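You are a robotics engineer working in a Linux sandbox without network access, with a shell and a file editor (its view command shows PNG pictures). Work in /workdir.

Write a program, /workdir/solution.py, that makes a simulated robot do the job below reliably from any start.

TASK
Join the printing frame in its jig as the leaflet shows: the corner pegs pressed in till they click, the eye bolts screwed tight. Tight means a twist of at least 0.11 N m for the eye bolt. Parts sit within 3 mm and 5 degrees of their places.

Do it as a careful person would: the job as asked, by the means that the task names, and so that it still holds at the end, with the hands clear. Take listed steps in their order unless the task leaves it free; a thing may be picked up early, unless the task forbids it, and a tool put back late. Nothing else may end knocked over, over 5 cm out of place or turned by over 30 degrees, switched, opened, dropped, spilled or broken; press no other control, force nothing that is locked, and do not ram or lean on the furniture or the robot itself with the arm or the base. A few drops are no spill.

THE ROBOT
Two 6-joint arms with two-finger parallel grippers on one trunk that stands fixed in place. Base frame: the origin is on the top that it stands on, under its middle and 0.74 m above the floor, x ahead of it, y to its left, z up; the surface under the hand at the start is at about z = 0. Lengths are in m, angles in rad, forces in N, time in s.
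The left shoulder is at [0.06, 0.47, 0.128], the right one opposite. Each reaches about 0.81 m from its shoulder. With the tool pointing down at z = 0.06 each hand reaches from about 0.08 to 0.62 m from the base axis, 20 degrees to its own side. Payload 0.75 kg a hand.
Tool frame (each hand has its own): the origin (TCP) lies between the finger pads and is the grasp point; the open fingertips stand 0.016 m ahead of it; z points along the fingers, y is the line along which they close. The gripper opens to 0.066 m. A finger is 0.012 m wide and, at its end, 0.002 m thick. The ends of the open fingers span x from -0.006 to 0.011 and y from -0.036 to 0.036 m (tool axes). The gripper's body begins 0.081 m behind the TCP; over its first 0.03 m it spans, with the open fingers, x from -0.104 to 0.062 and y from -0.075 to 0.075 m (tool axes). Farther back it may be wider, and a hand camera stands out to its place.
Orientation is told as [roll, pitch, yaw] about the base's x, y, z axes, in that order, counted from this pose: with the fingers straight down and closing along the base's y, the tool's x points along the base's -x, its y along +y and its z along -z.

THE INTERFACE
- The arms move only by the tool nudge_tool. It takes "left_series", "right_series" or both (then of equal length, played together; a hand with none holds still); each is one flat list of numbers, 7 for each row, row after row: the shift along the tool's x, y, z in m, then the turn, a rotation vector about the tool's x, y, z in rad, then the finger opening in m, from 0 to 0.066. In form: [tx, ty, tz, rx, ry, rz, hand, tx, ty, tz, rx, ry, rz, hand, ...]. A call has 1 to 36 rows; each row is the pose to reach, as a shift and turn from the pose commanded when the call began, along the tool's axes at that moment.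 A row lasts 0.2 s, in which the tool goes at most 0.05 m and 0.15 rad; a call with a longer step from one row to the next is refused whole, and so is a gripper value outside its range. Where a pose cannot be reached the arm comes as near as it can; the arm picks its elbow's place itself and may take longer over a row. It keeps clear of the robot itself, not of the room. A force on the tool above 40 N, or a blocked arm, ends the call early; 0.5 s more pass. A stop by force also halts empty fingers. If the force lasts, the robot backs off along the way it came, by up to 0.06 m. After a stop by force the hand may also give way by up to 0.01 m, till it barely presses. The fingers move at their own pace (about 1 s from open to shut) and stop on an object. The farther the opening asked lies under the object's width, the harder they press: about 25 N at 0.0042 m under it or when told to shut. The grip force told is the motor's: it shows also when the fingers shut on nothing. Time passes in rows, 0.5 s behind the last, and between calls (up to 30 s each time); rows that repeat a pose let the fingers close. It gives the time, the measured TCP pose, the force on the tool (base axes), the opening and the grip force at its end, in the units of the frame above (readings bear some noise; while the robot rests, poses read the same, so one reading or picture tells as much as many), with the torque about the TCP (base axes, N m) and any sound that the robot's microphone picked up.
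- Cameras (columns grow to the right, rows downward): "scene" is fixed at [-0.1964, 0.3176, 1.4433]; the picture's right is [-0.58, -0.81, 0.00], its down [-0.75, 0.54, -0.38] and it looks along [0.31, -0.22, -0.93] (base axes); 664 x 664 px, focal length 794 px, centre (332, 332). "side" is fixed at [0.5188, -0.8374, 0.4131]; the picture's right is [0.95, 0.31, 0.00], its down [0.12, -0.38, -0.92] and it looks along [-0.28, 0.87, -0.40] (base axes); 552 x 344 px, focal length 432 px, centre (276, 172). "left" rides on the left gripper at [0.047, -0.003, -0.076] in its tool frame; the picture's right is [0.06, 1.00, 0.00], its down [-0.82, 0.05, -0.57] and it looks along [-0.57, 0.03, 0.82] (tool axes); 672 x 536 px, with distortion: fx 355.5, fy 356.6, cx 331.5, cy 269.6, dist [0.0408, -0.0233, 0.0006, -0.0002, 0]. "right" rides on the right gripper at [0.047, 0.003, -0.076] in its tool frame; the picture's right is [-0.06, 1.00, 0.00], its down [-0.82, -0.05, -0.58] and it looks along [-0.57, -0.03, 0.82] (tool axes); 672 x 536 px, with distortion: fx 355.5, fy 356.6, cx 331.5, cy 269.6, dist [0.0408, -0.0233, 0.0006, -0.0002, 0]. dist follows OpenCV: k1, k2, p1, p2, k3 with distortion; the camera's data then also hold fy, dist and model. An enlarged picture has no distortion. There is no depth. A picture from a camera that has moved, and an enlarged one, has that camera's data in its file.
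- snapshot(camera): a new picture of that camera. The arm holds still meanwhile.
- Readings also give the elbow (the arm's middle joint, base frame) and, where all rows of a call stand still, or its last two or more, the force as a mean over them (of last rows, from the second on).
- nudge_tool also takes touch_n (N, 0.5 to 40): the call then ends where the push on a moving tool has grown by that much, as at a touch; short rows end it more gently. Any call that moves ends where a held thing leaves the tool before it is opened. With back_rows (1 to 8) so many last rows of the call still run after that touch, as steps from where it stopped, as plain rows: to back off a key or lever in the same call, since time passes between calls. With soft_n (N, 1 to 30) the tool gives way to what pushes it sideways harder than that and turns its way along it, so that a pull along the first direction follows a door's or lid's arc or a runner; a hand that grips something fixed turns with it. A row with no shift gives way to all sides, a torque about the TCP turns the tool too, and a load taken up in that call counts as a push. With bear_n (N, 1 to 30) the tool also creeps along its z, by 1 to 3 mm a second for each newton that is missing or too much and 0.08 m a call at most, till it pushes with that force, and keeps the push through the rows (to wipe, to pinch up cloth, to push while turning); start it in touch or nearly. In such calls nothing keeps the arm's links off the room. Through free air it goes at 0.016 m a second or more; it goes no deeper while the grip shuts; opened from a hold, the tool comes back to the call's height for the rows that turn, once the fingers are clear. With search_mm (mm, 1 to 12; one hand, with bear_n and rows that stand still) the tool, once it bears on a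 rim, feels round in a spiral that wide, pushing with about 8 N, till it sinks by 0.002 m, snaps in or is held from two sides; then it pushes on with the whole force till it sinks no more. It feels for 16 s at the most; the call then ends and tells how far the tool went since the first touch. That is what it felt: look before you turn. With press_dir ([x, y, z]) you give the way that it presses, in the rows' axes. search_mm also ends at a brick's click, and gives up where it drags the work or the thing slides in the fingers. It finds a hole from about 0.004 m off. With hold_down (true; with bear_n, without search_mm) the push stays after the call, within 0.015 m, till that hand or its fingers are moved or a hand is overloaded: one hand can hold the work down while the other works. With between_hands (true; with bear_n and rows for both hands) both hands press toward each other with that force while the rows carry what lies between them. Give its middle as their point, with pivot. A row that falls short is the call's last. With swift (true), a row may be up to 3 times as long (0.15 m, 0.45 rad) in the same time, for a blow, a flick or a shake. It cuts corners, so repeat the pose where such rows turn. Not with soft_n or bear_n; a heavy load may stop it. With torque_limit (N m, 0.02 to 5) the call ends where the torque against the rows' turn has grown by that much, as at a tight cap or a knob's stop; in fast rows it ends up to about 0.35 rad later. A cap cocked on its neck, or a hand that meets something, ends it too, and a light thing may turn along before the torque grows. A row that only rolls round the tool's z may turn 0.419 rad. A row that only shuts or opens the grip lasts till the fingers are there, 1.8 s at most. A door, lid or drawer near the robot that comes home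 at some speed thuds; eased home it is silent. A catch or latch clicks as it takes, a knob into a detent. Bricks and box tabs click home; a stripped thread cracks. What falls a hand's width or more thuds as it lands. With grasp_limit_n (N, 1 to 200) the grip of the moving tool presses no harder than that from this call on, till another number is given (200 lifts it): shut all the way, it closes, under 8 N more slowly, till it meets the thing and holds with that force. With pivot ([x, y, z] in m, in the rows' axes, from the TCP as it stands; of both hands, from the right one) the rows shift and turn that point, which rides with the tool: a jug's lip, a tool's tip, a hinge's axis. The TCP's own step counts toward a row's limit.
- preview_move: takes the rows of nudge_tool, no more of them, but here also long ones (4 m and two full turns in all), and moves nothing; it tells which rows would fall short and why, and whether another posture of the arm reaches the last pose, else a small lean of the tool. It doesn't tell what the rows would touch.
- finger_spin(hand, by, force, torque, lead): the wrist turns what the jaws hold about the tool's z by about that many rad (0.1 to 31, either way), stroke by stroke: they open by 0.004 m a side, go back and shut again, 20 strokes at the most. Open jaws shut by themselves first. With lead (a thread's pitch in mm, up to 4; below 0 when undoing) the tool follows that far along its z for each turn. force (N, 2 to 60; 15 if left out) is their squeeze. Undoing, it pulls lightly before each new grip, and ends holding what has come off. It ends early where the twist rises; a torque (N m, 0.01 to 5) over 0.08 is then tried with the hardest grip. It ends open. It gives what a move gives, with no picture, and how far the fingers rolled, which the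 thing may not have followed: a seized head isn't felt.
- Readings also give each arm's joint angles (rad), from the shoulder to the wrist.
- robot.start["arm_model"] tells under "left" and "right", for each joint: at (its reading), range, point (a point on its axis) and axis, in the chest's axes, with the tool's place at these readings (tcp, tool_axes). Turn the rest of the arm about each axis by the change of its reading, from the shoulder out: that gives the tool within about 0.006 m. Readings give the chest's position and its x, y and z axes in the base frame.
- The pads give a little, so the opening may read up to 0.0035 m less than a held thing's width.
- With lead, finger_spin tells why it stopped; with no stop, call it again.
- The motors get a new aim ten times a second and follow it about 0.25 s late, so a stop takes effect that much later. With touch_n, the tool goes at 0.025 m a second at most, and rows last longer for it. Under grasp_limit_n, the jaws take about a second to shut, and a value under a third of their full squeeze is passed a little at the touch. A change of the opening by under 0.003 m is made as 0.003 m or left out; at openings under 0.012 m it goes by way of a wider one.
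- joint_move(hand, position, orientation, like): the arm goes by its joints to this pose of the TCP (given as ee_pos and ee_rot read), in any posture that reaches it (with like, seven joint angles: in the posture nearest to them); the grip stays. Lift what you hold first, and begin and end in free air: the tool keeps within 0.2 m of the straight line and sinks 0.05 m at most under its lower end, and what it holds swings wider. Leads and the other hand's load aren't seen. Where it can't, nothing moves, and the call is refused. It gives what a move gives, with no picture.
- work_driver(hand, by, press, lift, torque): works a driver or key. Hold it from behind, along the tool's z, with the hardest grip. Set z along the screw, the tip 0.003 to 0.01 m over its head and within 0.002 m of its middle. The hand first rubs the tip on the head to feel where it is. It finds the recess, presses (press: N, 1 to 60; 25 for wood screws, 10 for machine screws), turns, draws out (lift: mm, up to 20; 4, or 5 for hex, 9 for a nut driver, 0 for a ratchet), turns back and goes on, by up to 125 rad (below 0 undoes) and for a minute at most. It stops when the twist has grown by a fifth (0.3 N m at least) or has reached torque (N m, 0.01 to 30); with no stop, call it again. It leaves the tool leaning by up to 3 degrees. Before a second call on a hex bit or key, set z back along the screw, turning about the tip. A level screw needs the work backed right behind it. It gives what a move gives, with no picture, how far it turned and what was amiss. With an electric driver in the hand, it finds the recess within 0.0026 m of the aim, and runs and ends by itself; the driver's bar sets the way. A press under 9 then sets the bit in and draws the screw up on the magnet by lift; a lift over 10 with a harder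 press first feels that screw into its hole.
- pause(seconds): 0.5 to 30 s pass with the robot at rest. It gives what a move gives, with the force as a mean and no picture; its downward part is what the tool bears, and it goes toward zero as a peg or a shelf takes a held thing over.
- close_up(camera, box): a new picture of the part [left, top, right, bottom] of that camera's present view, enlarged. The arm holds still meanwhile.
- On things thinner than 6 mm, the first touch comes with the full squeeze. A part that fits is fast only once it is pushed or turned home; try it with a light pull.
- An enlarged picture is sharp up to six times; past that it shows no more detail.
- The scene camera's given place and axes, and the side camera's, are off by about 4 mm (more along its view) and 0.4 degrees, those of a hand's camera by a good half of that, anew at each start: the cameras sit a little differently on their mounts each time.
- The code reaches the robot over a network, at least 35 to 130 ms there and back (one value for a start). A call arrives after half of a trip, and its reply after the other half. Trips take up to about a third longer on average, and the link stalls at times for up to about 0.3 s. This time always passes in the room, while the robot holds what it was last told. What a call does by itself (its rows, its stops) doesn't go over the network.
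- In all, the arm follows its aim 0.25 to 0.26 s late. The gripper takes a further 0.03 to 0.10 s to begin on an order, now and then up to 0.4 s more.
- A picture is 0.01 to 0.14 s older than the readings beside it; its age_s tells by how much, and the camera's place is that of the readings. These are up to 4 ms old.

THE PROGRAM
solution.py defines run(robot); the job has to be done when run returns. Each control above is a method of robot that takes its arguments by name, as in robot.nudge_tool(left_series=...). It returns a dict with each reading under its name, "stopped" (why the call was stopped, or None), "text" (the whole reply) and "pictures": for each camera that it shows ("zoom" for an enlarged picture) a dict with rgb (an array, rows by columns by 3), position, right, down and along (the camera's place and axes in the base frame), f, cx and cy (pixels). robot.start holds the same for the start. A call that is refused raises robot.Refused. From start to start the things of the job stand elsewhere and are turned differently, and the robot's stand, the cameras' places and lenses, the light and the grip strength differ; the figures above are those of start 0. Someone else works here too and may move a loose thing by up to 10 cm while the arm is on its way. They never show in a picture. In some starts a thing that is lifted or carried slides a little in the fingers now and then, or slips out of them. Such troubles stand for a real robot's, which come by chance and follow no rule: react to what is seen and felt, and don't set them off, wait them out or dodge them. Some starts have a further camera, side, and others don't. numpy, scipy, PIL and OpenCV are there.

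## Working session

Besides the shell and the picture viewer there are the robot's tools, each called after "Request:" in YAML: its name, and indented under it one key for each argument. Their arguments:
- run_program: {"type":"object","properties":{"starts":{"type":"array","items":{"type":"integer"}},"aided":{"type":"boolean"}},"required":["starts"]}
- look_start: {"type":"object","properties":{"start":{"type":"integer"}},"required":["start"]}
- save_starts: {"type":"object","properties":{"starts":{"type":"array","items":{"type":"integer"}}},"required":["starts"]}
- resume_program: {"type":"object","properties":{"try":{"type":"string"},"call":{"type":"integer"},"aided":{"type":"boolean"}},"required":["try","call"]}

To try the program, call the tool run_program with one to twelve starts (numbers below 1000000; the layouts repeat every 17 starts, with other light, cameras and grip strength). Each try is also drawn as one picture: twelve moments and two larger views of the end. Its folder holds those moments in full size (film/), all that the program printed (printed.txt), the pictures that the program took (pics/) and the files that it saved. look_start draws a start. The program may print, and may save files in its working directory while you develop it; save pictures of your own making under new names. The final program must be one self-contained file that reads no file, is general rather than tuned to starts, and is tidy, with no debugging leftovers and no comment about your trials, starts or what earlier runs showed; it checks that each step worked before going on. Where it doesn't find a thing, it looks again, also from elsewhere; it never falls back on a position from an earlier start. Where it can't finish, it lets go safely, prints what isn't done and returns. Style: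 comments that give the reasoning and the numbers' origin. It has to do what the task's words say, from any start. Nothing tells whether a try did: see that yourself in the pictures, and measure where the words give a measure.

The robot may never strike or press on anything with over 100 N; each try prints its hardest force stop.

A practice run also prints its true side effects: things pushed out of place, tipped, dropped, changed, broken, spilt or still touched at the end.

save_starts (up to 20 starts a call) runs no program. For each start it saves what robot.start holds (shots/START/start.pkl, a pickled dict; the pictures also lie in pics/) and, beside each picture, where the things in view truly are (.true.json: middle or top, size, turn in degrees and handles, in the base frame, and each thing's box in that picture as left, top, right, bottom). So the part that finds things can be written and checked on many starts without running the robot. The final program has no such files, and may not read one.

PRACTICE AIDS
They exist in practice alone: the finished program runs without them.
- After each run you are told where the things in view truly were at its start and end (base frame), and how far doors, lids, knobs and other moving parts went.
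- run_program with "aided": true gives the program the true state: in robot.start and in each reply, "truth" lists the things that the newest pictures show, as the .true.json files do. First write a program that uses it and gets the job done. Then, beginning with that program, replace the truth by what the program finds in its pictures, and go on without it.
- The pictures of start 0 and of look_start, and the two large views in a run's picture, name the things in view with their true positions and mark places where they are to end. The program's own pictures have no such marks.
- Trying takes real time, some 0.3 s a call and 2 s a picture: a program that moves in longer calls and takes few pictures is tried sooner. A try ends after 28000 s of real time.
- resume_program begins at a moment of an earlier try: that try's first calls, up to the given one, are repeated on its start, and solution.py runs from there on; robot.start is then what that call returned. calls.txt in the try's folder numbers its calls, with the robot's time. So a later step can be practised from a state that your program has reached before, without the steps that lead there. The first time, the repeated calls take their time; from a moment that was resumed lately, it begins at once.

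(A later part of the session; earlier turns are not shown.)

```bash
cd /workdir/dev; ls; wc -l parts/*; cat parts/a_head.py parts/b_geom.py
```

```text
__pycache__
build.py
e2.py
e_tmp.py
ed.py
kin0.py
lg
lib.py
ll
mont.py
parts
pc.py
py
spy.py
surv0.py
t_bolt.py
t_cache.py
t_close.py
t_dims.py
t_find.py
t_fing.py
t_fing2.py
t_glint.py
t_joint.py
t_joint2.py
t_joint3.py
t_joint4.py
t_level.py
t_loc.py
t_map.py
t_mod.py
t_plan.py
t_small.py
t_stiff.py
t_tmp.py
t_v.py
tools.py
vs.py
vt.py
x_bars.py
x_dith.py
x_id.py
x_job.py
   12 parts/a_head.py
  123 parts/b_geom.py
  167 parts/c_vision.py
  442 parts/d_shapes.py
  180 parts/e_find.py
   88 parts/f_locate.py
   96 parts/g_room.py
  288 parts/h_arm.py
   71 parts/i_look.py
  150 parts/j_plan.py
  154 parts/k_handle.py
  194 parts/l_job.py
 1965 total
"""Join the printing frame in its jig."""
import collections
import copy
import functools
import itertools

import cv2
import numpy as np
from scipy import ndimage
from scipy.optimize import least_squares
from scipy.spatial.transform import Rotation


# ---------------------------------------------------------------- poses and kinematics

X, Y, Z = np.eye(3)
DOWN = np.diag([-1.0, 1.0, -1.0])  # the tool's axes at roll = pitch = yaw = 0
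inv, norm, rad = np.linalg.inv, np.linalg.norm, np.radians


def unit(v):
    return v / np.maximum(norm(v, axis=-1, keepdims=True), 1e-12)


def wrap(angle, period=2 * np.pi):
    return (angle + period / 2) % period - period / 2


def turn(vector):
    return cv2.Rodrigues(np.asarray(vector, float))[0]


def rotvec(R):
    return Rotation.from_matrix(R[:3, :3]).as_rotvec()


def pose(R=np.eye(3), p=(0, 0, 0)):
    T = np.eye(4)
    T[:3, :3], T[:3, 3] = R, p
    return T


def shift(p):
    return pose(p=p)


def flat(x, y, z, yaw):
    return pose(turn(Z * yaw), (x, y, z))


def heading(v):
    return np.arctan2(v[1], v[0])


def between(a, b):
    return np.arctan2(norm(np.cross(a, b)), np.dot(a, b))


def swing(a, b):
    """The shortest turn that takes direction a to direction b."""
    return turn(unit(np.cross(a, b)) * between(a, b))


def carry(T, points):
    return np.asarray(points) @ T[:3, :3].T + T[:3, 3]


def nudged(T, step):
    """T shifted by step[:3] and turned about its own origin by step[3:], in the outer axes."""
    return pose(turn(step[3:]) @ T[:3, :3], T[:3, 3] + step[:3])


def gap(A, B):
    """The step for which nudged(A, step) is B."""
    return np.r_[B[:3, 3] - A[:3, 3], rotvec(B[:3, :3] @ A[:3, :3].T)]


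class Chain:
    """One arm's kinematics: waist, shoulder, elbow, then a roll-pitch-roll wrist.

    Lengths and ranges come from robot.start["arm_model"]. Its third joint is a dummy, and the
    left arm counts its three rolling joints the other way round; here both arms count alike.
    """
    REAL = [0, 1, 3, 4, 5, 6]

    def __init__(self, model, chest):
        points = np.array(model["point"])[self.REAL] + chest
        mirror = np.sign(model["axis"][0][2])
        self.sign = np.array([mirror, 1, 1, mirror, 1, mirror])
        q = self.joints(model["at"])
        self.low, self.high = np.array(model["range"])[self.REAL].T
        self.shoulder = points[1]
        self.upper = (turn(Z * q[0]) @ turn(Y * q[1])).T @ (points[2] - points[1]) * (1, 0, 1)
        self.fore = norm(points[4] - points[2])
        self.hand = norm(np.add(model["tcp"], chest) - points[4])

    def joints(self, reading):
        return np.array(reading)[self.REAL] * self.sign

    def frames(self, q):
        """The tool's pose, a point on each joint's axis, and the axes."""
        waist = turn(Z * q[0])
        elbow = self.shoulder + waist @ turn(Y * q[1]) @ self.upper
        fore = waist @ turn(Y * (q[1] + q[2] - np.pi / 2)) @ turn(X * q[3])
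        wrist = elbow + fore[:, 0] * self.fore
        R = fore @ turn(Y * q[4]) @ turn(X * q[5]) @ turn(Y * np.pi / 2)
        points = np.array([self.shoulder, self.shoulder, elbow, wrist, wrist, wrist])
        axes = np.array([Z, waist[:, 1], waist[:, 1], fore[:, 0], fore[:, 1], R[:, 2]])
        return pose(R, wrist + R[:, 2] * self.hand), points, axes

    def tool(self, q):
        return self.frames(q)[0]

    def solve(self, T, near=None):
        """Joint angles for the tool pose T (elbow up), or None if it is too far away.

        With near, the wrist's angles are those next to it, even beyond a joint's range.
        """
        wrist = T[:3, 3] - T[:3, 2] * self.hand - self.shoulder
        out, far, upper = np.hypot(*wrist[:2]), norm(wrist), norm(self.upper)
        cosine = (upper ** 2 + far ** 2 - self.fore ** 2) / (2 * upper * far)
        if abs(cosine) > 1:
            return None
        lean = np.arctan2(out, wrist[2]) - np.arccos(cosine)
        shoulder = lean - np.arctan2(self.upper[0], self.upper[2])
        pitch = np.arctan2(out - upper * np.sin(lean), wrist[2] - upper * np.cos(lean))
        fore = turn(Z * heading(wrist)) @ turn(Y * (pitch - np.pi / 2))
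        M = fore.T @ T[:3, :3] @ turn(-Y * np.pi / 2)
        q = np.array([heading(wrist), shoulder, pitch - shoulder, np.arctan2(M[1, 0], -M[2, 0]),
                      np.arccos(np.clip(M[0, 0], -1, 1)), np.arctan2(M[0, 1], M[0, 2])])
        return q if near is None else near + wrap(q - near)

    def margin(self, q):
        return min((q - self.low).min(), (self.high - q).min())
```

```bash
cd /workdir/dev; cat parts/c_vision.py parts/d_shapes.py
```

```text
# ---------------------------------------------------------------- pictures

def blur(image, sigma):
    return cv2.GaussianBlur(image, (0, 0), sigma)


def disc(radius):
    return cv2.getStructuringElement(cv2.MORPH_ELLIPSE, (2 * int(radius) + 1,) * 2)


def grow(mask, radius):
    return cv2.dilate(mask.astype(np.uint8), disc(radius)) > 0


def shrink(mask, radius):
    return cv2.erode(mask.astype(np.uint8), disc(radius)) > 0


def ground_grid(low, high, cell, z=0.0):
    """Points of a level plane; as a picture, its columns follow x and its rows y."""
    x, y = np.meshgrid(np.arange(low[0], high[0], cell, dtype=np.float32),
                       np.arange(low[1], high[1], cell, dtype=np.float32))
    return np.stack([x, y, np.full_like(x, z)], -1)


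class View:
    """A pinhole picture and the pose of its camera. hidden marks pixels that the robot covers."""

    def __init__(self, rgb, focal, centre, T):
        self.rgb, self.focal, self.centre, self.T = rgb, focal, np.asarray(centre, float), T
        self.hidden = np.zeros(rgb.shape[:2], np.uint8)

    @classmethod
    def of(cls, picture):
        # The given centre counts from the picture's corner, arrays from the first pixel's middle.
        f, centre = picture["f"], np.array([picture["cx"], picture["cy"]]) - 0.5
        axes = np.array([picture["right"], picture["down"], picture["along"]]).T
        T = pose(Rotation.from_matrix(axes).as_matrix(), picture["position"])
        view = cls(np.ascontiguousarray(picture["rgb"]), f, centre, T)
        if picture.get("dist") is not None:
            K = np.array([[f, 0, centre[0]], [0, f, centre[1]], [0, 0, 1]])
            lens = K.copy()
            lens[1, 1] = picture.get("fy", f)
            maps = cv2.initUndistortRectifyMap(lens, np.array(picture["dist"], float), None, K,
                                               view.hidden.shape[::-1], cv2.CV_32FC1)
            view.rgb = cv2.remap(view.rgb, *maps, cv2.INTER_CUBIC, borderMode=cv2.BORDER_REPLICATE)
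            view.hidden = cv2.remap(view.hidden, *maps, cv2.INTER_NEAREST, borderValue=1)
        return view

    @property
    def eye(self):
        return self.T[:3, 3]

    def project(self, points):
        local = (np.asarray(points) - self.eye) @ self.T[:3, :3]
        return local[..., :2] / np.maximum(local[..., 2:], 1e-3) * self.focal + self.centre

    def on_plane(self, pixels, z):
        xy = (np.asarray(pixels, float) - self.centre) / self.focal
        rays = xy @ self.T[:3, :2].T + self.T[:3, 2]
        return self.eye + rays * (z - self.eye[2]) / np.minimum(rays[..., 2:], -1e-3)

    def scale(self, point):
        """Pixels to the metre at that point."""
        return self.focal / max((point - self.eye) @ self.T[:3, 2], 0.02)

    def sample(self, pixels):
        """Colours at a 2-D array of pixel positions, and which of them are really seen."""
        pixels = np.clip(pixels, -9, 9999).astype(np.float32)
        colours = cv2.remap(self.rgb, pixels, None, cv2.INTER_LINEAR,
                            borderMode=cv2.BORDER_REPLICATE)
        hidden = cv2.remap(self.hidden, pixels, None, cv2.INTER_NEAREST, borderValue=1)
        return colours.astype(np.float32), hidden == 0

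    def without(self, bodies, margin=0):
        view = copy.copy(self)
        view.hidden = self.hidden.copy()
        view.hide(bodies, margin)
        return view

    def softened(self, sigma):
        """A copy that may be sampled sparsely without aliasing."""
        view = copy.copy(self)
        if sigma > 0.6:
            view.rgb = blur(self.rgb, sigma)
        return view

    def look_at(self, points):
        return self.sample(self.project(points))

    def hide(self, bodies, margin=0):
        """Mark what convex bodies (each given by its corners) cover."""
        for corners in bodies:
            depth = (corners - self.eye) @ self.T[:3, 2] - 0.01
            front, back = depth > 0, depth <= 0
            if not front.any():
                continue
            # What lies behind the camera is cut off, 1 cm ahead of it.
            share = (depth[front, None] / (depth[front, None] - depth[back]))[..., None]
            cut = corners[front, None] * (1 - share) + corners[back] * share
            pixels = self.project(np.vstack([corners[front], cut.reshape(-1, 3)]))
            hull = cv2.convexHull(np.clip(pixels, -3e4, 3e4).round().astype(np.int32))
            cv2.fillConvexPoly(self.hidden, hull, 1)
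            if margin:
                cv2.polylines(self.hidden, [hull], True, 1, 2 * margin)


def plan_view(eye, low, high, cell):
    """A blank view from the same eye, looking straight down, to paste several pictures into."""
    size = np.ceil(np.subtract(high, low) / cell).astype(int)
    centre = ((eye[0] - low[0]) / cell, (high[1] - eye[1]) / cell)
    view = View(np.zeros((size[1], size[0], 3), np.uint8), eye[2] / cell, centre,
                pose(np.diag([1.0, -1.0, -1.0]), eye))
    view.hidden[:] = 1
    return view


def paste(plan, view):
    """Both share one eye, so a homography maps one on the other whatever the depth."""
    rows, columns = view.hidden.shape
    corners = np.float32([[0, 0], [columns, 0], [columns, rows], [0, rows]])
    H = cv2.getPerspectiveTransform(corners, np.float32(plan.project(view.on_plane(corners, 0))))
    size = plan.hidden.shape[::-1]
    seen = shrink(cv2.warpPerspective(1 - view.hidden, H, size, flags=cv2.INTER_NEAREST), 2)
    plan.rgb[seen] = cv2.warpPerspective(view.rgb, H, size, flags=cv2.INTER_CUBIC)[seen]
    plan.hidden[seen] = 0


def grain(colours, usable):
    """The fine pattern of a surface, free of exposure, colour cast and soft shadows.

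    Band-passed logarithms of brightness and of two colour ratios; tanh keeps a few hard edges
    from outvoting the faint streaks and paint spots.
    """
    r, g, b = np.moveaxis(np.log(colours + 8), -1, 0)
    weight = usable.astype(np.float32)
    channels = np.stack([(r + g + b) / 3, 1.5 * (r - g), (r + g) / 2 - b], -1) * weight[..., None]
    fine, wide = (blur(channels, s) / (blur(weight, s)[..., None] + 1e-3) for s in (1.0, 5.0))
    return np.tanh((fine - wide) / 0.06) * weight[..., None]


def match_patches(first, second, usable, reach, half=18, stride=18):
    """Where patches of first lie in second: (row, column, shift, sharpness of the peak)."""
    found = []
    share = cv2.blur(usable.astype(np.float32), (2 * half + 1,) * 2)
    edge = half + reach
    for i in range(edge, len(first) - edge, stride):
        for j in range(edge, first.shape[1] - edge, stride):
            if share[i, j] < 0.65 or not usable[i, j]:
                continue
            score = cv2.matchTemplate(second[i - edge:i + edge + 1, j - edge:j + edge + 1],
                                      first[i - half:i + half + 1, j - half:j + half + 1],
                                      cv2.TM_CCORR_NORMED)
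            _, best, _, (u, v) = cv2.minMaxLoc(score)
            if best < 0.4 or min(u, v) == 0 or max(u, v) == 2 * reach:
                continue
            s = score[v - 1:v + 2, u - 1:u + 2].astype(float)
            cross = (s[0, 2] + s[2, 0] - s[0, 0] - s[2, 2]) / 4
            bend = np.array([[2 * best - s[1, 0] - s[1, 2], cross],
                             [cross, 2 * best - s[0, 1] - s[2, 1]]])
            if np.linalg.det(bend) > 1e-6:
                slope = np.array([s[1, 2] - s[1, 0], s[2, 1] - s[0, 1]]) / 2
                offset = np.array([u, v]) - reach + np.clip(np.linalg.solve(bend, slope), -1, 1)
                found.append((i, j, offset, np.linalg.cholesky(bend / (1.1 - best)).T))
    return found


# ---------------------------------------------------------------- shapes, and fitting them
# Each solid gives its distance field and the edges that an eye may see, as rows of
# [point, direction of the edge, direction out of the solid], all in the thing's own axes.

def circle(count):
    angle = (np.arange(count) + 0.5) * 2 * np.pi / count
    return np.stack([np.cos(angle), np.sin(angle), 0 * angle], 1)


def line_edge(a, b, outward, spacing):
    count = max(2, int(norm(np.subtract(b, a)) / spacing))
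    points = a + np.outer((np.arange(count) + 0.5) / count, np.subtract(b, a))
    return np.c_[points, np.tile(np.r_[unit(np.subtract(b, a)), outward], (count, 1))]


def box_corners(low, high):
    return np.array([[x, y, z] for x in (low[0], high[0]) for y in (low[1], high[1])
                     for z in (low[2], high[2])], float)


class Block:
    """Only the edges of its top are used: those at its foot drown in contact shadow."""

    def __init__(self, a, b, sides=(X, -X, Y, -Y)):
        self.middle, self.half = np.add(a, b) / 2, np.abs(np.subtract(b, a)) / 2
        self.corners = box_corners(a, b)
        rows = []
        for side in sides:
            centre, along = self.middle + (side + Z) * self.half, np.cross(Z, side) * self.half
            rows.append(line_edge(centre - along, centre + along, side, 0.004))
        self.rows = np.vstack(rows)

    def distance(self, points):
        d = np.abs(points - self.middle) - self.half
        return norm(np.maximum(d, 0), axis=-1) + np.minimum(d.max(-1), 0)

    def edges(self, eye):
        return self.rows


class Rod:
    """A convex body of revolution about z, given by its profile as (z, radius) pairs."""

    def __init__(self, *profile):
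        self.z, self.r = np.array(profile).T
        self.corners = np.vstack([circle(12) * r + Z * z for z, r in profile])
        # The faces from bottom to top: their normals as (outward, upward), and their offsets.
        self.faces = np.vstack([(0, -1), unit(np.c_[np.diff(self.z), -np.diff(self.r)]), (0, 1)])
        self.offsets = (self.faces * np.c_[self.r, self.z][np.r_[0, :len(self.z)]]).sum(1)

    def distance(self, points):
        section = np.stack([np.hypot(points[..., 0], points[..., 1]), points[..., 2]], -1)
        return (section @ self.faces.T - self.offsets).max(-1)

    def skin(self, spacing):
        return revolved([(self.z[0], 0), *zip(self.z, self.r), (self.z[-1], 0)], spacing)

    def edges(self, eye):
        rows, aside = [], np.hypot(*eye[:2])
        for k, (z, r) in enumerate(zip(self.z, self.r)):
            # A rim is outline where just one of its two faces is turned to the eye.
            n, faces = circle(int(r / 0.00022)), self.faces[k:k + 2]
            facing = np.outer(n @ eye, faces[:, 0]) + eye[2] * faces[:, 1] > self.offsets[k:k + 2]
            n = n[facing[:, 0] != facing[:, 1]]
            rows.append(np.c_[n * r + Z * z, np.cross(Z, n), n * faces[:, 0].sum() + Z * faces[:, 1].sum()])
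            grazing = self.offsets[k] - eye[2] * faces[0, 1]
            if k and z - self.z[k - 1] > 0.002 and abs(grazing) < aside * faces[0, 0]:
                for way in (-1, 1):
                    n = turn(Z * (heading(eye) + way * np.arccos(grazing / aside / faces[0, 0])))[:, 0]
                    rows.append(line_edge(n * self.r[k - 1] + Z * self.z[k - 1], n * r + Z * z,
                                          n * faces[0, 0] + Z * faces[0, 1], 0.0013))
        return np.vstack(rows)


class Ring:
    """A torus in the x-z plane."""

    def __init__(self, height, radius, wire):
        self.middle, self.radius, self.wire = Z * height, radius, wire
        rim = self.middle + circle(12)[:, [0, 2, 1]] * (radius + wire)
        self.corners = np.vstack([rim + Y * wire, rim - Y * wire])

    def distance(self, points):
        p = points - self.middle
        return np.hypot(np.hypot(p[..., 0], p[..., 2]) - self.radius, p[..., 1]) - self.wire

    def skin(self, spacing):
        section = circle(20)[np.r_[:20, 0], 1::-1] * self.wire + (0, self.radius)
        return revolved(section, spacing)[:, [0, 2, 1, 3, 5, 4]] + np.r_[self.middle, 0, 0, 0]

    def edges(self, eye):
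        out = circle(36)[:, [0, 2, 1]]
        core, along = self.middle + out * self.radius, np.cross(out, Y)
        n = unit(np.cross(along, eye - core))
        return np.vstack([np.c_[core + way * n * self.wire, along, way * n] for way in (1, -1)])


class Shape:
    """Solids, round holes in their tops as (x, y, z, radius), and whether it is all black."""
    # How far it may have slid along, and turned about, the axes of a hand that holds it.
    GRIPPED = (0.003, 0.0007, 0.003, 0.02, 0.1, 0.02)

    def __init__(self, solids, holes=(), black=False):
        self.solids, self.black = solids, black
        self.holes = np.array(holes, float).reshape(-1, 4)
        self.corners = np.vstack([solid.corners for solid in solids])
        self.middle = (self.corners.min(0) + self.corners.max(0)) / 2
        self.radius = norm(self.corners - self.middle, axis=1).max()
        spread = np.vstack([self.corners * (share, 1, 1) for share in (1, 0.8, 0.5, 0.2)])
        self.balls = np.c_[spread, np.zeros(len(spread))]  # points all over it, for collisions

    def distance(self, points):
        return np.min([solid.distance(points) for solid in self.solids], 0)

    def edges(self, eye):
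        """Visible edges; a last column is 1 where the inner side is known to be the darker."""
        rows = np.vstack([solid.edges(eye) for solid in self.solids])
        rows = np.c_[rows, np.full(len(rows), float(self.black))]
        n = circle(20)
        rows = np.vstack([rows] + [np.c_[hole[:3] + n * hole[3], np.cross(Z, n), n, np.ones(20)]
                                   for hole in self.holes])
        steps = np.r_[0, np.geomspace(0.001, 0.04, 14)]
        if self.black:  # black on black doesn't show either
            steps = np.r_[steps, -steps]
        sight = rows[:, :3] + steps[:, None, None] * unit(eye - rows[:, :3])
        return rows[self.distance(sight).min(0) > -0.0002]

    def at_rest(self):
        return np.eye(4)

    def fit_held(self, start, views, slack):
        return self.fit(start, views, slack)

    def fit(self, start, views, slack):
        """Its pose near start, a merit (1 leaves no doubt: for wood, 60 % of the edges met), and
        the share of it that is in sight."""
        T, met, sighted = fit_edges(self, start, views, slack)
        return T, met / 0.6, sighted


ROUGH, FINE = 0.001, 0.0005  # pixel sizes for seeking and for fitting small parts


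class Cutout(View):
    """The part of a view round a point, resampled to cell metres a pixel.

    Its pattern is what stands out from a median of the given width: that keeps a narrower thing
    but takes away the ground and the straight edges of bigger ones. Its unit is contrast, a
    difference of logarithms, and larger differences count for little more.
    """

    def __init__(self, view, middle, radius, cell, width, contrast):
        self.cell, zoom, half = cell, view.scale(middle) * cell, int(radius / cell)
        pixels = view.project(middle) + ground_grid((-half, -half), (half, half), 1)[..., :2] * zoom
        self.seen = view.sample(pixels)[1]
        colours = np.mean([view.sample(pixels + 0.4 * zoom * way[:2])[0] for way in circle(4)], 0)
< truncated lines 325-348 >
... may lie any way, so it is sought by drawing it whole, in a few kinds
    of shading, and comparing their best blend with the picture."""

    def __init__(self, solids, black):
        super().__init__(solids, black=black)
        self.skins = {}
        for cell in (ROUGH, FINE):
            skin = np.vstack([solid.skin(0.8 * cell) for solid in solids])
            self.skins[cell] = skin[self.distance(skin[:, :3]) > -0.0002]

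    def lying(self, head, yaw, rise=0.0, roll=0.0):
        """Its pose on its side, with its head toward yaw and raised by rise more than usual."""
        R = turn(Z * yaw) @ turn(-Y * (self.RISE + rise)) @ np.array([Y, Z, X]).T @ turn(Z * roll)
        return pose(R, head) @ shift(-Z * self.HEAD)

    def at_rest(self):
        return self.lying(Z * self.HEAD_HEIGHT, 0)

    def shadings(self, T, cutout, soft):
        """Pictures of it: plain, the shank alone, sky over ground, the ceiling lamp's glint
        (also moved either way), and the shadow round it."""
        skin, size = self.skins[cutout.cell], len(cutout.seen)
        sight = unit(cutout.eye - carry(T, self.middle))
        skin = skin[skin[:, 3:] @ (sight @ T[:3, :3]) > 0]
        points, area, shank = carry(T, skin[:, :3]), skin[:, 3:] @ T[:3, :3].T, skin[:, 2] < self.SHANK
        u, v = np.clip(cutout.project(points).round(), 0, size - 1).astype(int).T
        at, near = v * size + u, points @ sight
        nearest = np.full(size * size, -np.inf)
        np.maximum.at(nearest, at, near)
        cover = area @ sight / cutout.cell ** 2 * (near > nearest[at] - 0.003)
        normal = unit(area)
        mirrored = 2 * (normal @ sight)[:, None] * normal - sight
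        glint = (1 - 0.5 * shank) / (1 + np.exp((0.8 - mirrored[:, 2]) / 0.06))
        kinds = [1, shank, mirrored[:, 2], glint, glint * mirrored[:, 0], glint * mirrored[:, 1]]
        layers = np.stack([np.bincount(at, cover * kind, size * size) for kind in kinds], -1)
        layers = blur(layers.reshape(size, size, -1).astype(np.float32), soft)
        shadow = blur(layers[..., 0], 0.002 / cutout.cell) * (1 - layers[..., 0])
        return np.dstack([layers, shadow])[..., self.SHADINGS]

    def search(self, view, poses, reach, count):
        """Slide each of the poses across the view by up to reach; gives those that suit it best."""
        cutout = Cutout(view, carry(poses[0], Z * self.HEAD), self.HEAD + 0.004 + reach, ROUGH,
                        *self.BACKDROP)
        n, ranked = int(reach / ROUGH), []
        for T in poses:
            layers = self.shadings(T, cutout, 1)[n:-n, n:-n]
            table = layers.reshape(-1, layers.shape[2])
            whiten = inv(np.linalg.cholesky(table.T @ table + 2 * np.eye(table.shape[1]))).T
            score = sum(cv2.matchTemplate(channel, layer, cv2.TM_CCORR) ** 2
                        for layer in cv2.split(np.ascontiguousarray(layers @ whiten, np.float32))
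                        for channel in cv2.split(cutout.pattern))
            _, best, _, at = cv2.minMaxLoc(score)
            ranked.append((best, shift(view.T[:3, :2] @ np.subtract(at, n) * ROUGH) @ T))
        return [T for _, T in sorted(ranked, key=lambda entry: -entry[0])[:count]]

    def find(self, views, head, leaning):
        """Its best pose with its head within a centimetre of that point, and that pose's merit."""
        poses = [self.lying(head, yaw, *lean) for yaw in rad(range(0, 360, 15))
                 for lean in (self.LEANS if leaning else [(0, 0)])]
        slack = np.array([0.003, 0.003, 0.001, 0.07, 0.07, 0.2]) * (3 if leaning else 1)
        fits = [self.fit(T, views, slack) for view in views for T in self.search(view, poses, 0.01, 3)]
        return max(fits, key=lambda fit: fit[1])[:2]


class Peg(SmallPart):
    SHANK, HEAD, LENGTH = 0.022, 0.028, 0.034  # from its tip
    RISE, HEAD_HEIGHT = rad(11), 0.010  # as it lies on its tip and its head's rim
    BACKDROP, SHADINGS = (0.05, (1.0, 0.22, 0.5)), [0, 3]
    LEANS = [(-0.7, 0), (-0.35, 0), (0.4, 0), (-rad(101), 0)]
    # How a hand may take it: its tilts, and (where on the axis, turned by, width, cost). Beside a
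    # wall, only the shank or the two ends can be got at.
    TILTS = (0, 0.3, -0.3, 0.55, -0.45, -0.55, -0.65)
    SITES = [(HEAD, 0, 0.018, 0), (0.012, 0, 0.01, 1), (0.017, np.pi / 2, 0.035, 1.5)]

    def __init__(self):
        super().__init__([Rod((0, 0.004), (0.001, 0.0049), (0.024, 0.0049)),
                          Rod((0.022, 0.0089), (0.033, 0.0089), (0.034, 0.008))], black=True)

    def fit(self, start, views, slack):
        """Black plastic has a crisp outline. A merit of 1 (80 % of it met) leaves no doubt.

        The fit may settle on the shadow's edge instead, so a poor one is begun again near by.
        """
        fits = []
        for step in (np.zeros(3), *circle(6) @ views[0].T[:3, :3].T * 0.0025):
            T, met, sighted = fit_edges(self, start, views, slack, first=step)
            fits.append((T, met / 0.8 * min(1, sighted / 0.5), sighted))
            if fits[-1][1] > 1.1:
                break
        return max(fits, key=lambda fit: fit[1])


class EyeBolt(SmallPart):
    SHANK, HEAD, LENGTH = 0.0135, 0.0317, 0.046  # from its tip
    RISE, HEAD_HEIGHT = rad(-10), 0.0066  # as it lies on its collar and its eye
    BACKDROP, SHADINGS = (0.015, 0.3), list(range(7))
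    GRIPPED = (0.002, 0.0007, 0.0015, 0.06, 0.1, 0.06)
    LEANS = [(rise, roll) for rise in (-0.7, -0.3, 0.1, 0.5) for roll in (-1, -0.5, 0, 0.5, 1, 1.6)]
    TILTS = (0, 0.3, -0.3, 0.55, -0.55, -0.7, -0.75)
    SITES = [(HEAD, 0, 0.028, 0), (HEAD, 0.6, 0.028, 0.8), (HEAD, -0.6, 0.028, 0.8), (0.006, 0, 0.005, 1)]

    def __init__(self):
        super().__init__([Rod((0, 0.0018), (0.0013, 0.0029), (0.015, 0.0029)),
                          Rod((self.SHANK, 0.0078), (0.0153, 0.0076), (0.0195, 0.0042)),
                          Ring(self.HEAD, 0.0112, 0.0031)], black=False)

    fit_held = Shape.fit  # between the black fingers it mirrors them, and has an outline

    def fit(self, start, views, slack):
        """Polished steel mirrors the bench, so its outline fades and its glints pose as edges:
        it is fitted by drawing, too. A merit of 1 (half the pattern explained) leaves no doubt."""
        if start[2, 2] > 0.9:
            return super().fit(start, views, slack)
        basis = np.diag(slack) if np.ndim(slack) == 1 else np.asarray(slack)
        centred, back = start @ shift(self.middle), shift(-self.middle)
        cutouts = [Cutout(view, centred[:3, 3], 0.03, FINE, *self.BACKDROP) for view in views]
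        x = np.zeros(basis.shape[1])
        probes = np.diag(0.0004 / norm(basis.T * (1, 1, 1, 0.015, 0.015, 0.015), axis=1))
        for soft in (3, 3, 2, 2, 1.5, 1.2):
            information, pull, left, total = np.eye(len(x)), -x, 1e-9, 1e-9
            for cutout in cutouts:
                drawn = [self.shadings(nudged(centred, basis @ (x + step)) @ back, cutout, soft)
                         for step in (0 * x, *probes, *-probes)]
                near = grow(drawn[0][..., 0] > 0.2, 6) & cutout.seen
                layers, pattern = drawn[0][near], blur(cutout.pattern, soft - 0.5)[near]
                solve = np.linalg.solve(layers.T @ layers + 2 * np.eye(layers.shape[1]), layers.T)
                blend = solve @ pattern
                miss = pattern - layers @ blend
                J = np.stack([(a[near] - b[near]) @ blend / (2 * size) for a, b, size
                              in zip(drawn[1:], drawn[1 + len(x):], probes.diagonal())])
                J = (J - 0.7 * layers @ (solve @ J)).reshape(len(x), -1)
                # The pattern is good to 0.2, and some 25 neighbouring pixels share their errors.
                w = 1 / (1 + (miss.ravel() / 0.3) ** 2) / (25 * 0.2 ** 2)
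                information, pull = information + J * w @ J.T, pull + J * w @ miss.ravel()
                left, total = left + (miss ** 2 + 0.005).sum(), total + (pattern ** 2 + 0.005).sum()
            x += np.linalg.solve(information, pull)
        T = nudged(centred, basis @ x) @ back
        sighted = max(view.look_at(carry(T, self.skins[ROUGH][None, :, :3]))[1].mean() for view in views)
        return T, (1 - left / total) / 0.5 * min(1, sighted / 0.75) ** 2, sighted


def edge_field(rgb, hidden):
    """Edge directions as complex numbers of the doubled angle, faint and strong ones alike."""
    logs = np.log(blur(rgb.astype(np.float32), 0.9) + 15)
    slope = cv2.Sobel(logs, -1, 1, 0) + 1j * cv2.Sobel(logs, -1, 0, 1)
    field = (slope ** 2).sum(-1) * ~grow(hidden, 2)
    return field / (np.abs(field) + 0.15)


def seek_edges(view, points, along, outward, polar, reach):
    """Look for the best colour step across each edge, up to reach pixels to either side.

    Gives the pixel found, the edge's normal in the picture, the step's strength (0 where
    there is none) and whether the edge is in sight at all.
    """
    pixels = view.project(points)
    normal = unit(view.project(points + along * 1e-4) - pixels)[:, ::-1] * (1, -1)
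    facing = ((view.project(points + outward * 1e-4) - pixels) * normal).sum(1)
    normal *= np.where(facing < 0, -1, 1)[:, None]
    offsets = np.arange(-np.ceil(reach) - 2, np.ceil(reach) + 2.1, 0.5)
    across = pixels[:, None] + offsets[:, None] * normal[:, None]
    colours, seen = view.sample(across)
    for way in (-1.2, 1.2):  # three scan lines side by side tame the sensor's grain
        colours += view.sample(across + way * (normal[:, ::-1] * (1, -1))[:, None])[0]
    slope = ndimage.gaussian_filter1d(np.log(colours + 60), 1.6, axis=1, order=1)
    strength = np.where(polar[:, None] > 0, slope.sum(-1) / np.sqrt(3), norm(slope, axis=-1))
    peak = (strength >= np.roll(strength, 1, 1)) & (strength > np.roll(strength, -1, 1))
    peak &= ndimage.minimum_filter1d(seen, 7, axis=1) & (np.abs(offsets) <= reach)
    merit = np.where(peak, strength, 0)
    k = np.clip((np.minimum(merit, 0.2) * np.exp(-(offsets / reach) ** 2)).argmax(1), 1,
                len(offsets) - 2)
    i = np.arange(len(k))
    a, b, c = strength[i, k - 1], strength[i, k], strength[i, k + 1]
    offset = offsets[k] + 0.25 * np.clip((c - a) / np.maximum(2 * b - a - c, 1e-6), -1, 1)
    middle = len(offsets) // 2
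    return pixels + offset[:, None] * normal, normal, merit[i, k], seen[:, middle - 3:middle + 4].all(1)


def fit_edges(shape, start, views, slack, reaches=(0.003, 0.002, 0.0012, 0.0008, 0.0008), first=(0, 0, 0)):
    """Pull a shape's edges onto the pictures' edges, looking less far (reaches, m) each round.

    slack is how far the pose may be from start (one sigma): a 6 x n matrix whose columns are
    steps of the shape's middle as for nudged(), or just its diagonal. Gives the pose, the share
    of the edges in sight that were met, and the share that is in sight in the best view.
    """
    basis = np.diag(slack) if np.ndim(slack) == 1 else np.asarray(slack)
    centred, back = start @ shift(shape.middle), shift(-shape.middle)
    x = np.linalg.solve(basis[:3].T @ basis[:3] + 1e-6 * np.eye(basis.shape[1]), basis[:3].T @ first)
    for reach in reaches:
        T = nudged(centred, basis @ x) @ back
        middle, rows, sighted, share = carry(T, shape.middle), [], 0, 0
        for view in views:
            edges = shape.edges(carry(inv(T), view.eye))
            points, scale = carry(T, edges[:, :3]), view.scale(middle)
            found, normal, strength, seen = seek_edges(
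                view, points, edges[:, 3:6] @ T[:3, :3].T, edges[:, 6:9] @ T[:3, :3].T,
                edges[:, 9], max(reach * scale, 2.0))
            pixels = view.project(points)
            pull = np.stack([((view.project(points + 1e-5 * axis) - pixels) * normal).sum(1)
                             for axis in np.eye(3)], 1) / 1e-5
            miss = ((found - pixels) * normal).sum(1)
            # An edge is good to half a pixel, and the model to a quarter of a millimetre.
            noise = np.hypot(0.5, 0.00025 * scale)
            block = np.c_[np.c_[pull, np.cross(points - middle, pull)] @ basis, miss] / noise
            weight = np.clip((strength - 0.008) / 0.02, 0, 1) * seen
            rows.append(np.c_[block, weight])
            sighted, share = sighted + seen.sum(), max(share, seen.mean())
        rows = np.vstack(rows)
        J, miss, weight = rows[:, :-2], rows[:, -2], rows[:, -1]
        step = np.zeros_like(x)
        for width in (max(1.5, reach / 0.0005), max(1.5, reach / 0.001), max(1.2, reach / 0.0015)):
            # Neighbouring edge points share their errors, so four count as one.
            w = 0.25 * weight / (1 + ((miss - J @ step) / width) ** 2) ** 2
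            step = np.linalg.solve(J.T @ (J * w[:, None]) + np.eye(len(x)), J.T @ (w * miss) - x)
        x += step
    met = (weight * (np.abs(miss - J @ step) < 1.5)).sum()
    return nudged(centred, basis @ x) @ back, met / max(sighted, 1), share


# The parts, measured in enlarged pictures. Bars, holders and the jig have their origin under
# their middle and their length along x; pegs and bolts have it at their tip and z to their head.
BOARD, STOP, BAR, LAP, WIDTH = 0.012, 0.028, 0.024, 0.012, 0.030
HOLE = 0.0055


def long_bar(inserts):
    ends = [Block((way * 0.09, -0.015, 0), (way * 0.12, 0.015, LAP), (way * X, Y, -Y))
            for way in (1, -1)]
    return Shape([Block((-0.09, -0.015, 0), (0.09, 0.015, BAR))] + ends,
                 [(x, 0, LAP, HOLE) for x in (0.105, -0.105)]
                 + [(x, 0, BAR, 0.0035) for x in inserts])


def jig_shape():
    solids = [Block((-0.145, -0.115, 0), (0.145, 0.115, BOARD))]
    for corner in box_corners((-1, -1, 1), (1, 1, 1))[::2]:
        x, y = corner[0] * X, corner[1] * Y
        solids += [Block(corner * (0.121, 0.045, BOARD), corner * (0.133, 0.103, STOP), (x, y, -y)),
                   Block(corner * (0.075, 0.091, BOARD), corner * (0.121, 0.103, STOP), (-x, y))]
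    return Shape(solids)


SHAPES = {
    "pale bar": long_bar(()),
    "dark bar": long_bar((0.05, -0.05)),
    "short bar": Shape([Block((-0.09, -0.015, LAP), (0.09, 0.015, BAR)),
                        Block((-0.06, -0.015, 0), (0.06, 0.015, BAR), (Y,))],
                       [(x, 0, BAR, HOLE) for x in (0.075, -0.075)]),
    "peg holder": Shape([Block((-0.1, -0.02, 0), (0.1, 0.02, 0.03))],
                        [(x, 0, 0.03, 0.0058) for x in (0.075, -0.075, 0.025, -0.025)]),
    "bolt holder": Shape([Block((-0.06, -0.02, 0), (0.06, 0.02, 0.024))],
                         [(x, 0, 0.024, 0.0038) for x in (0.0325, -0.0325)]),
    "peg": Peg(),
    "bolt": EyeBolt(),
    "jig": jig_shape(),
    # Obstacles, drawn generously. The leaflet's y runs up its face; the mast leans back.
    "leaflet": Shape([Block((-0.225, 0, -0.012), (0.225, 0.345, 0.006))]),
    "mast": Shape([Rod((0, 0.065), (0.1, 0.065), (0.6, 0.05))]),
    "stand": Shape([Rod((0, 0.12), (0.02, 0.12)), Rod((0, 0.085), (0.16, 0.085))]),
    "clutter": Shape([Rod((0, 0.075), (0.1, 0.075))]),
}
```

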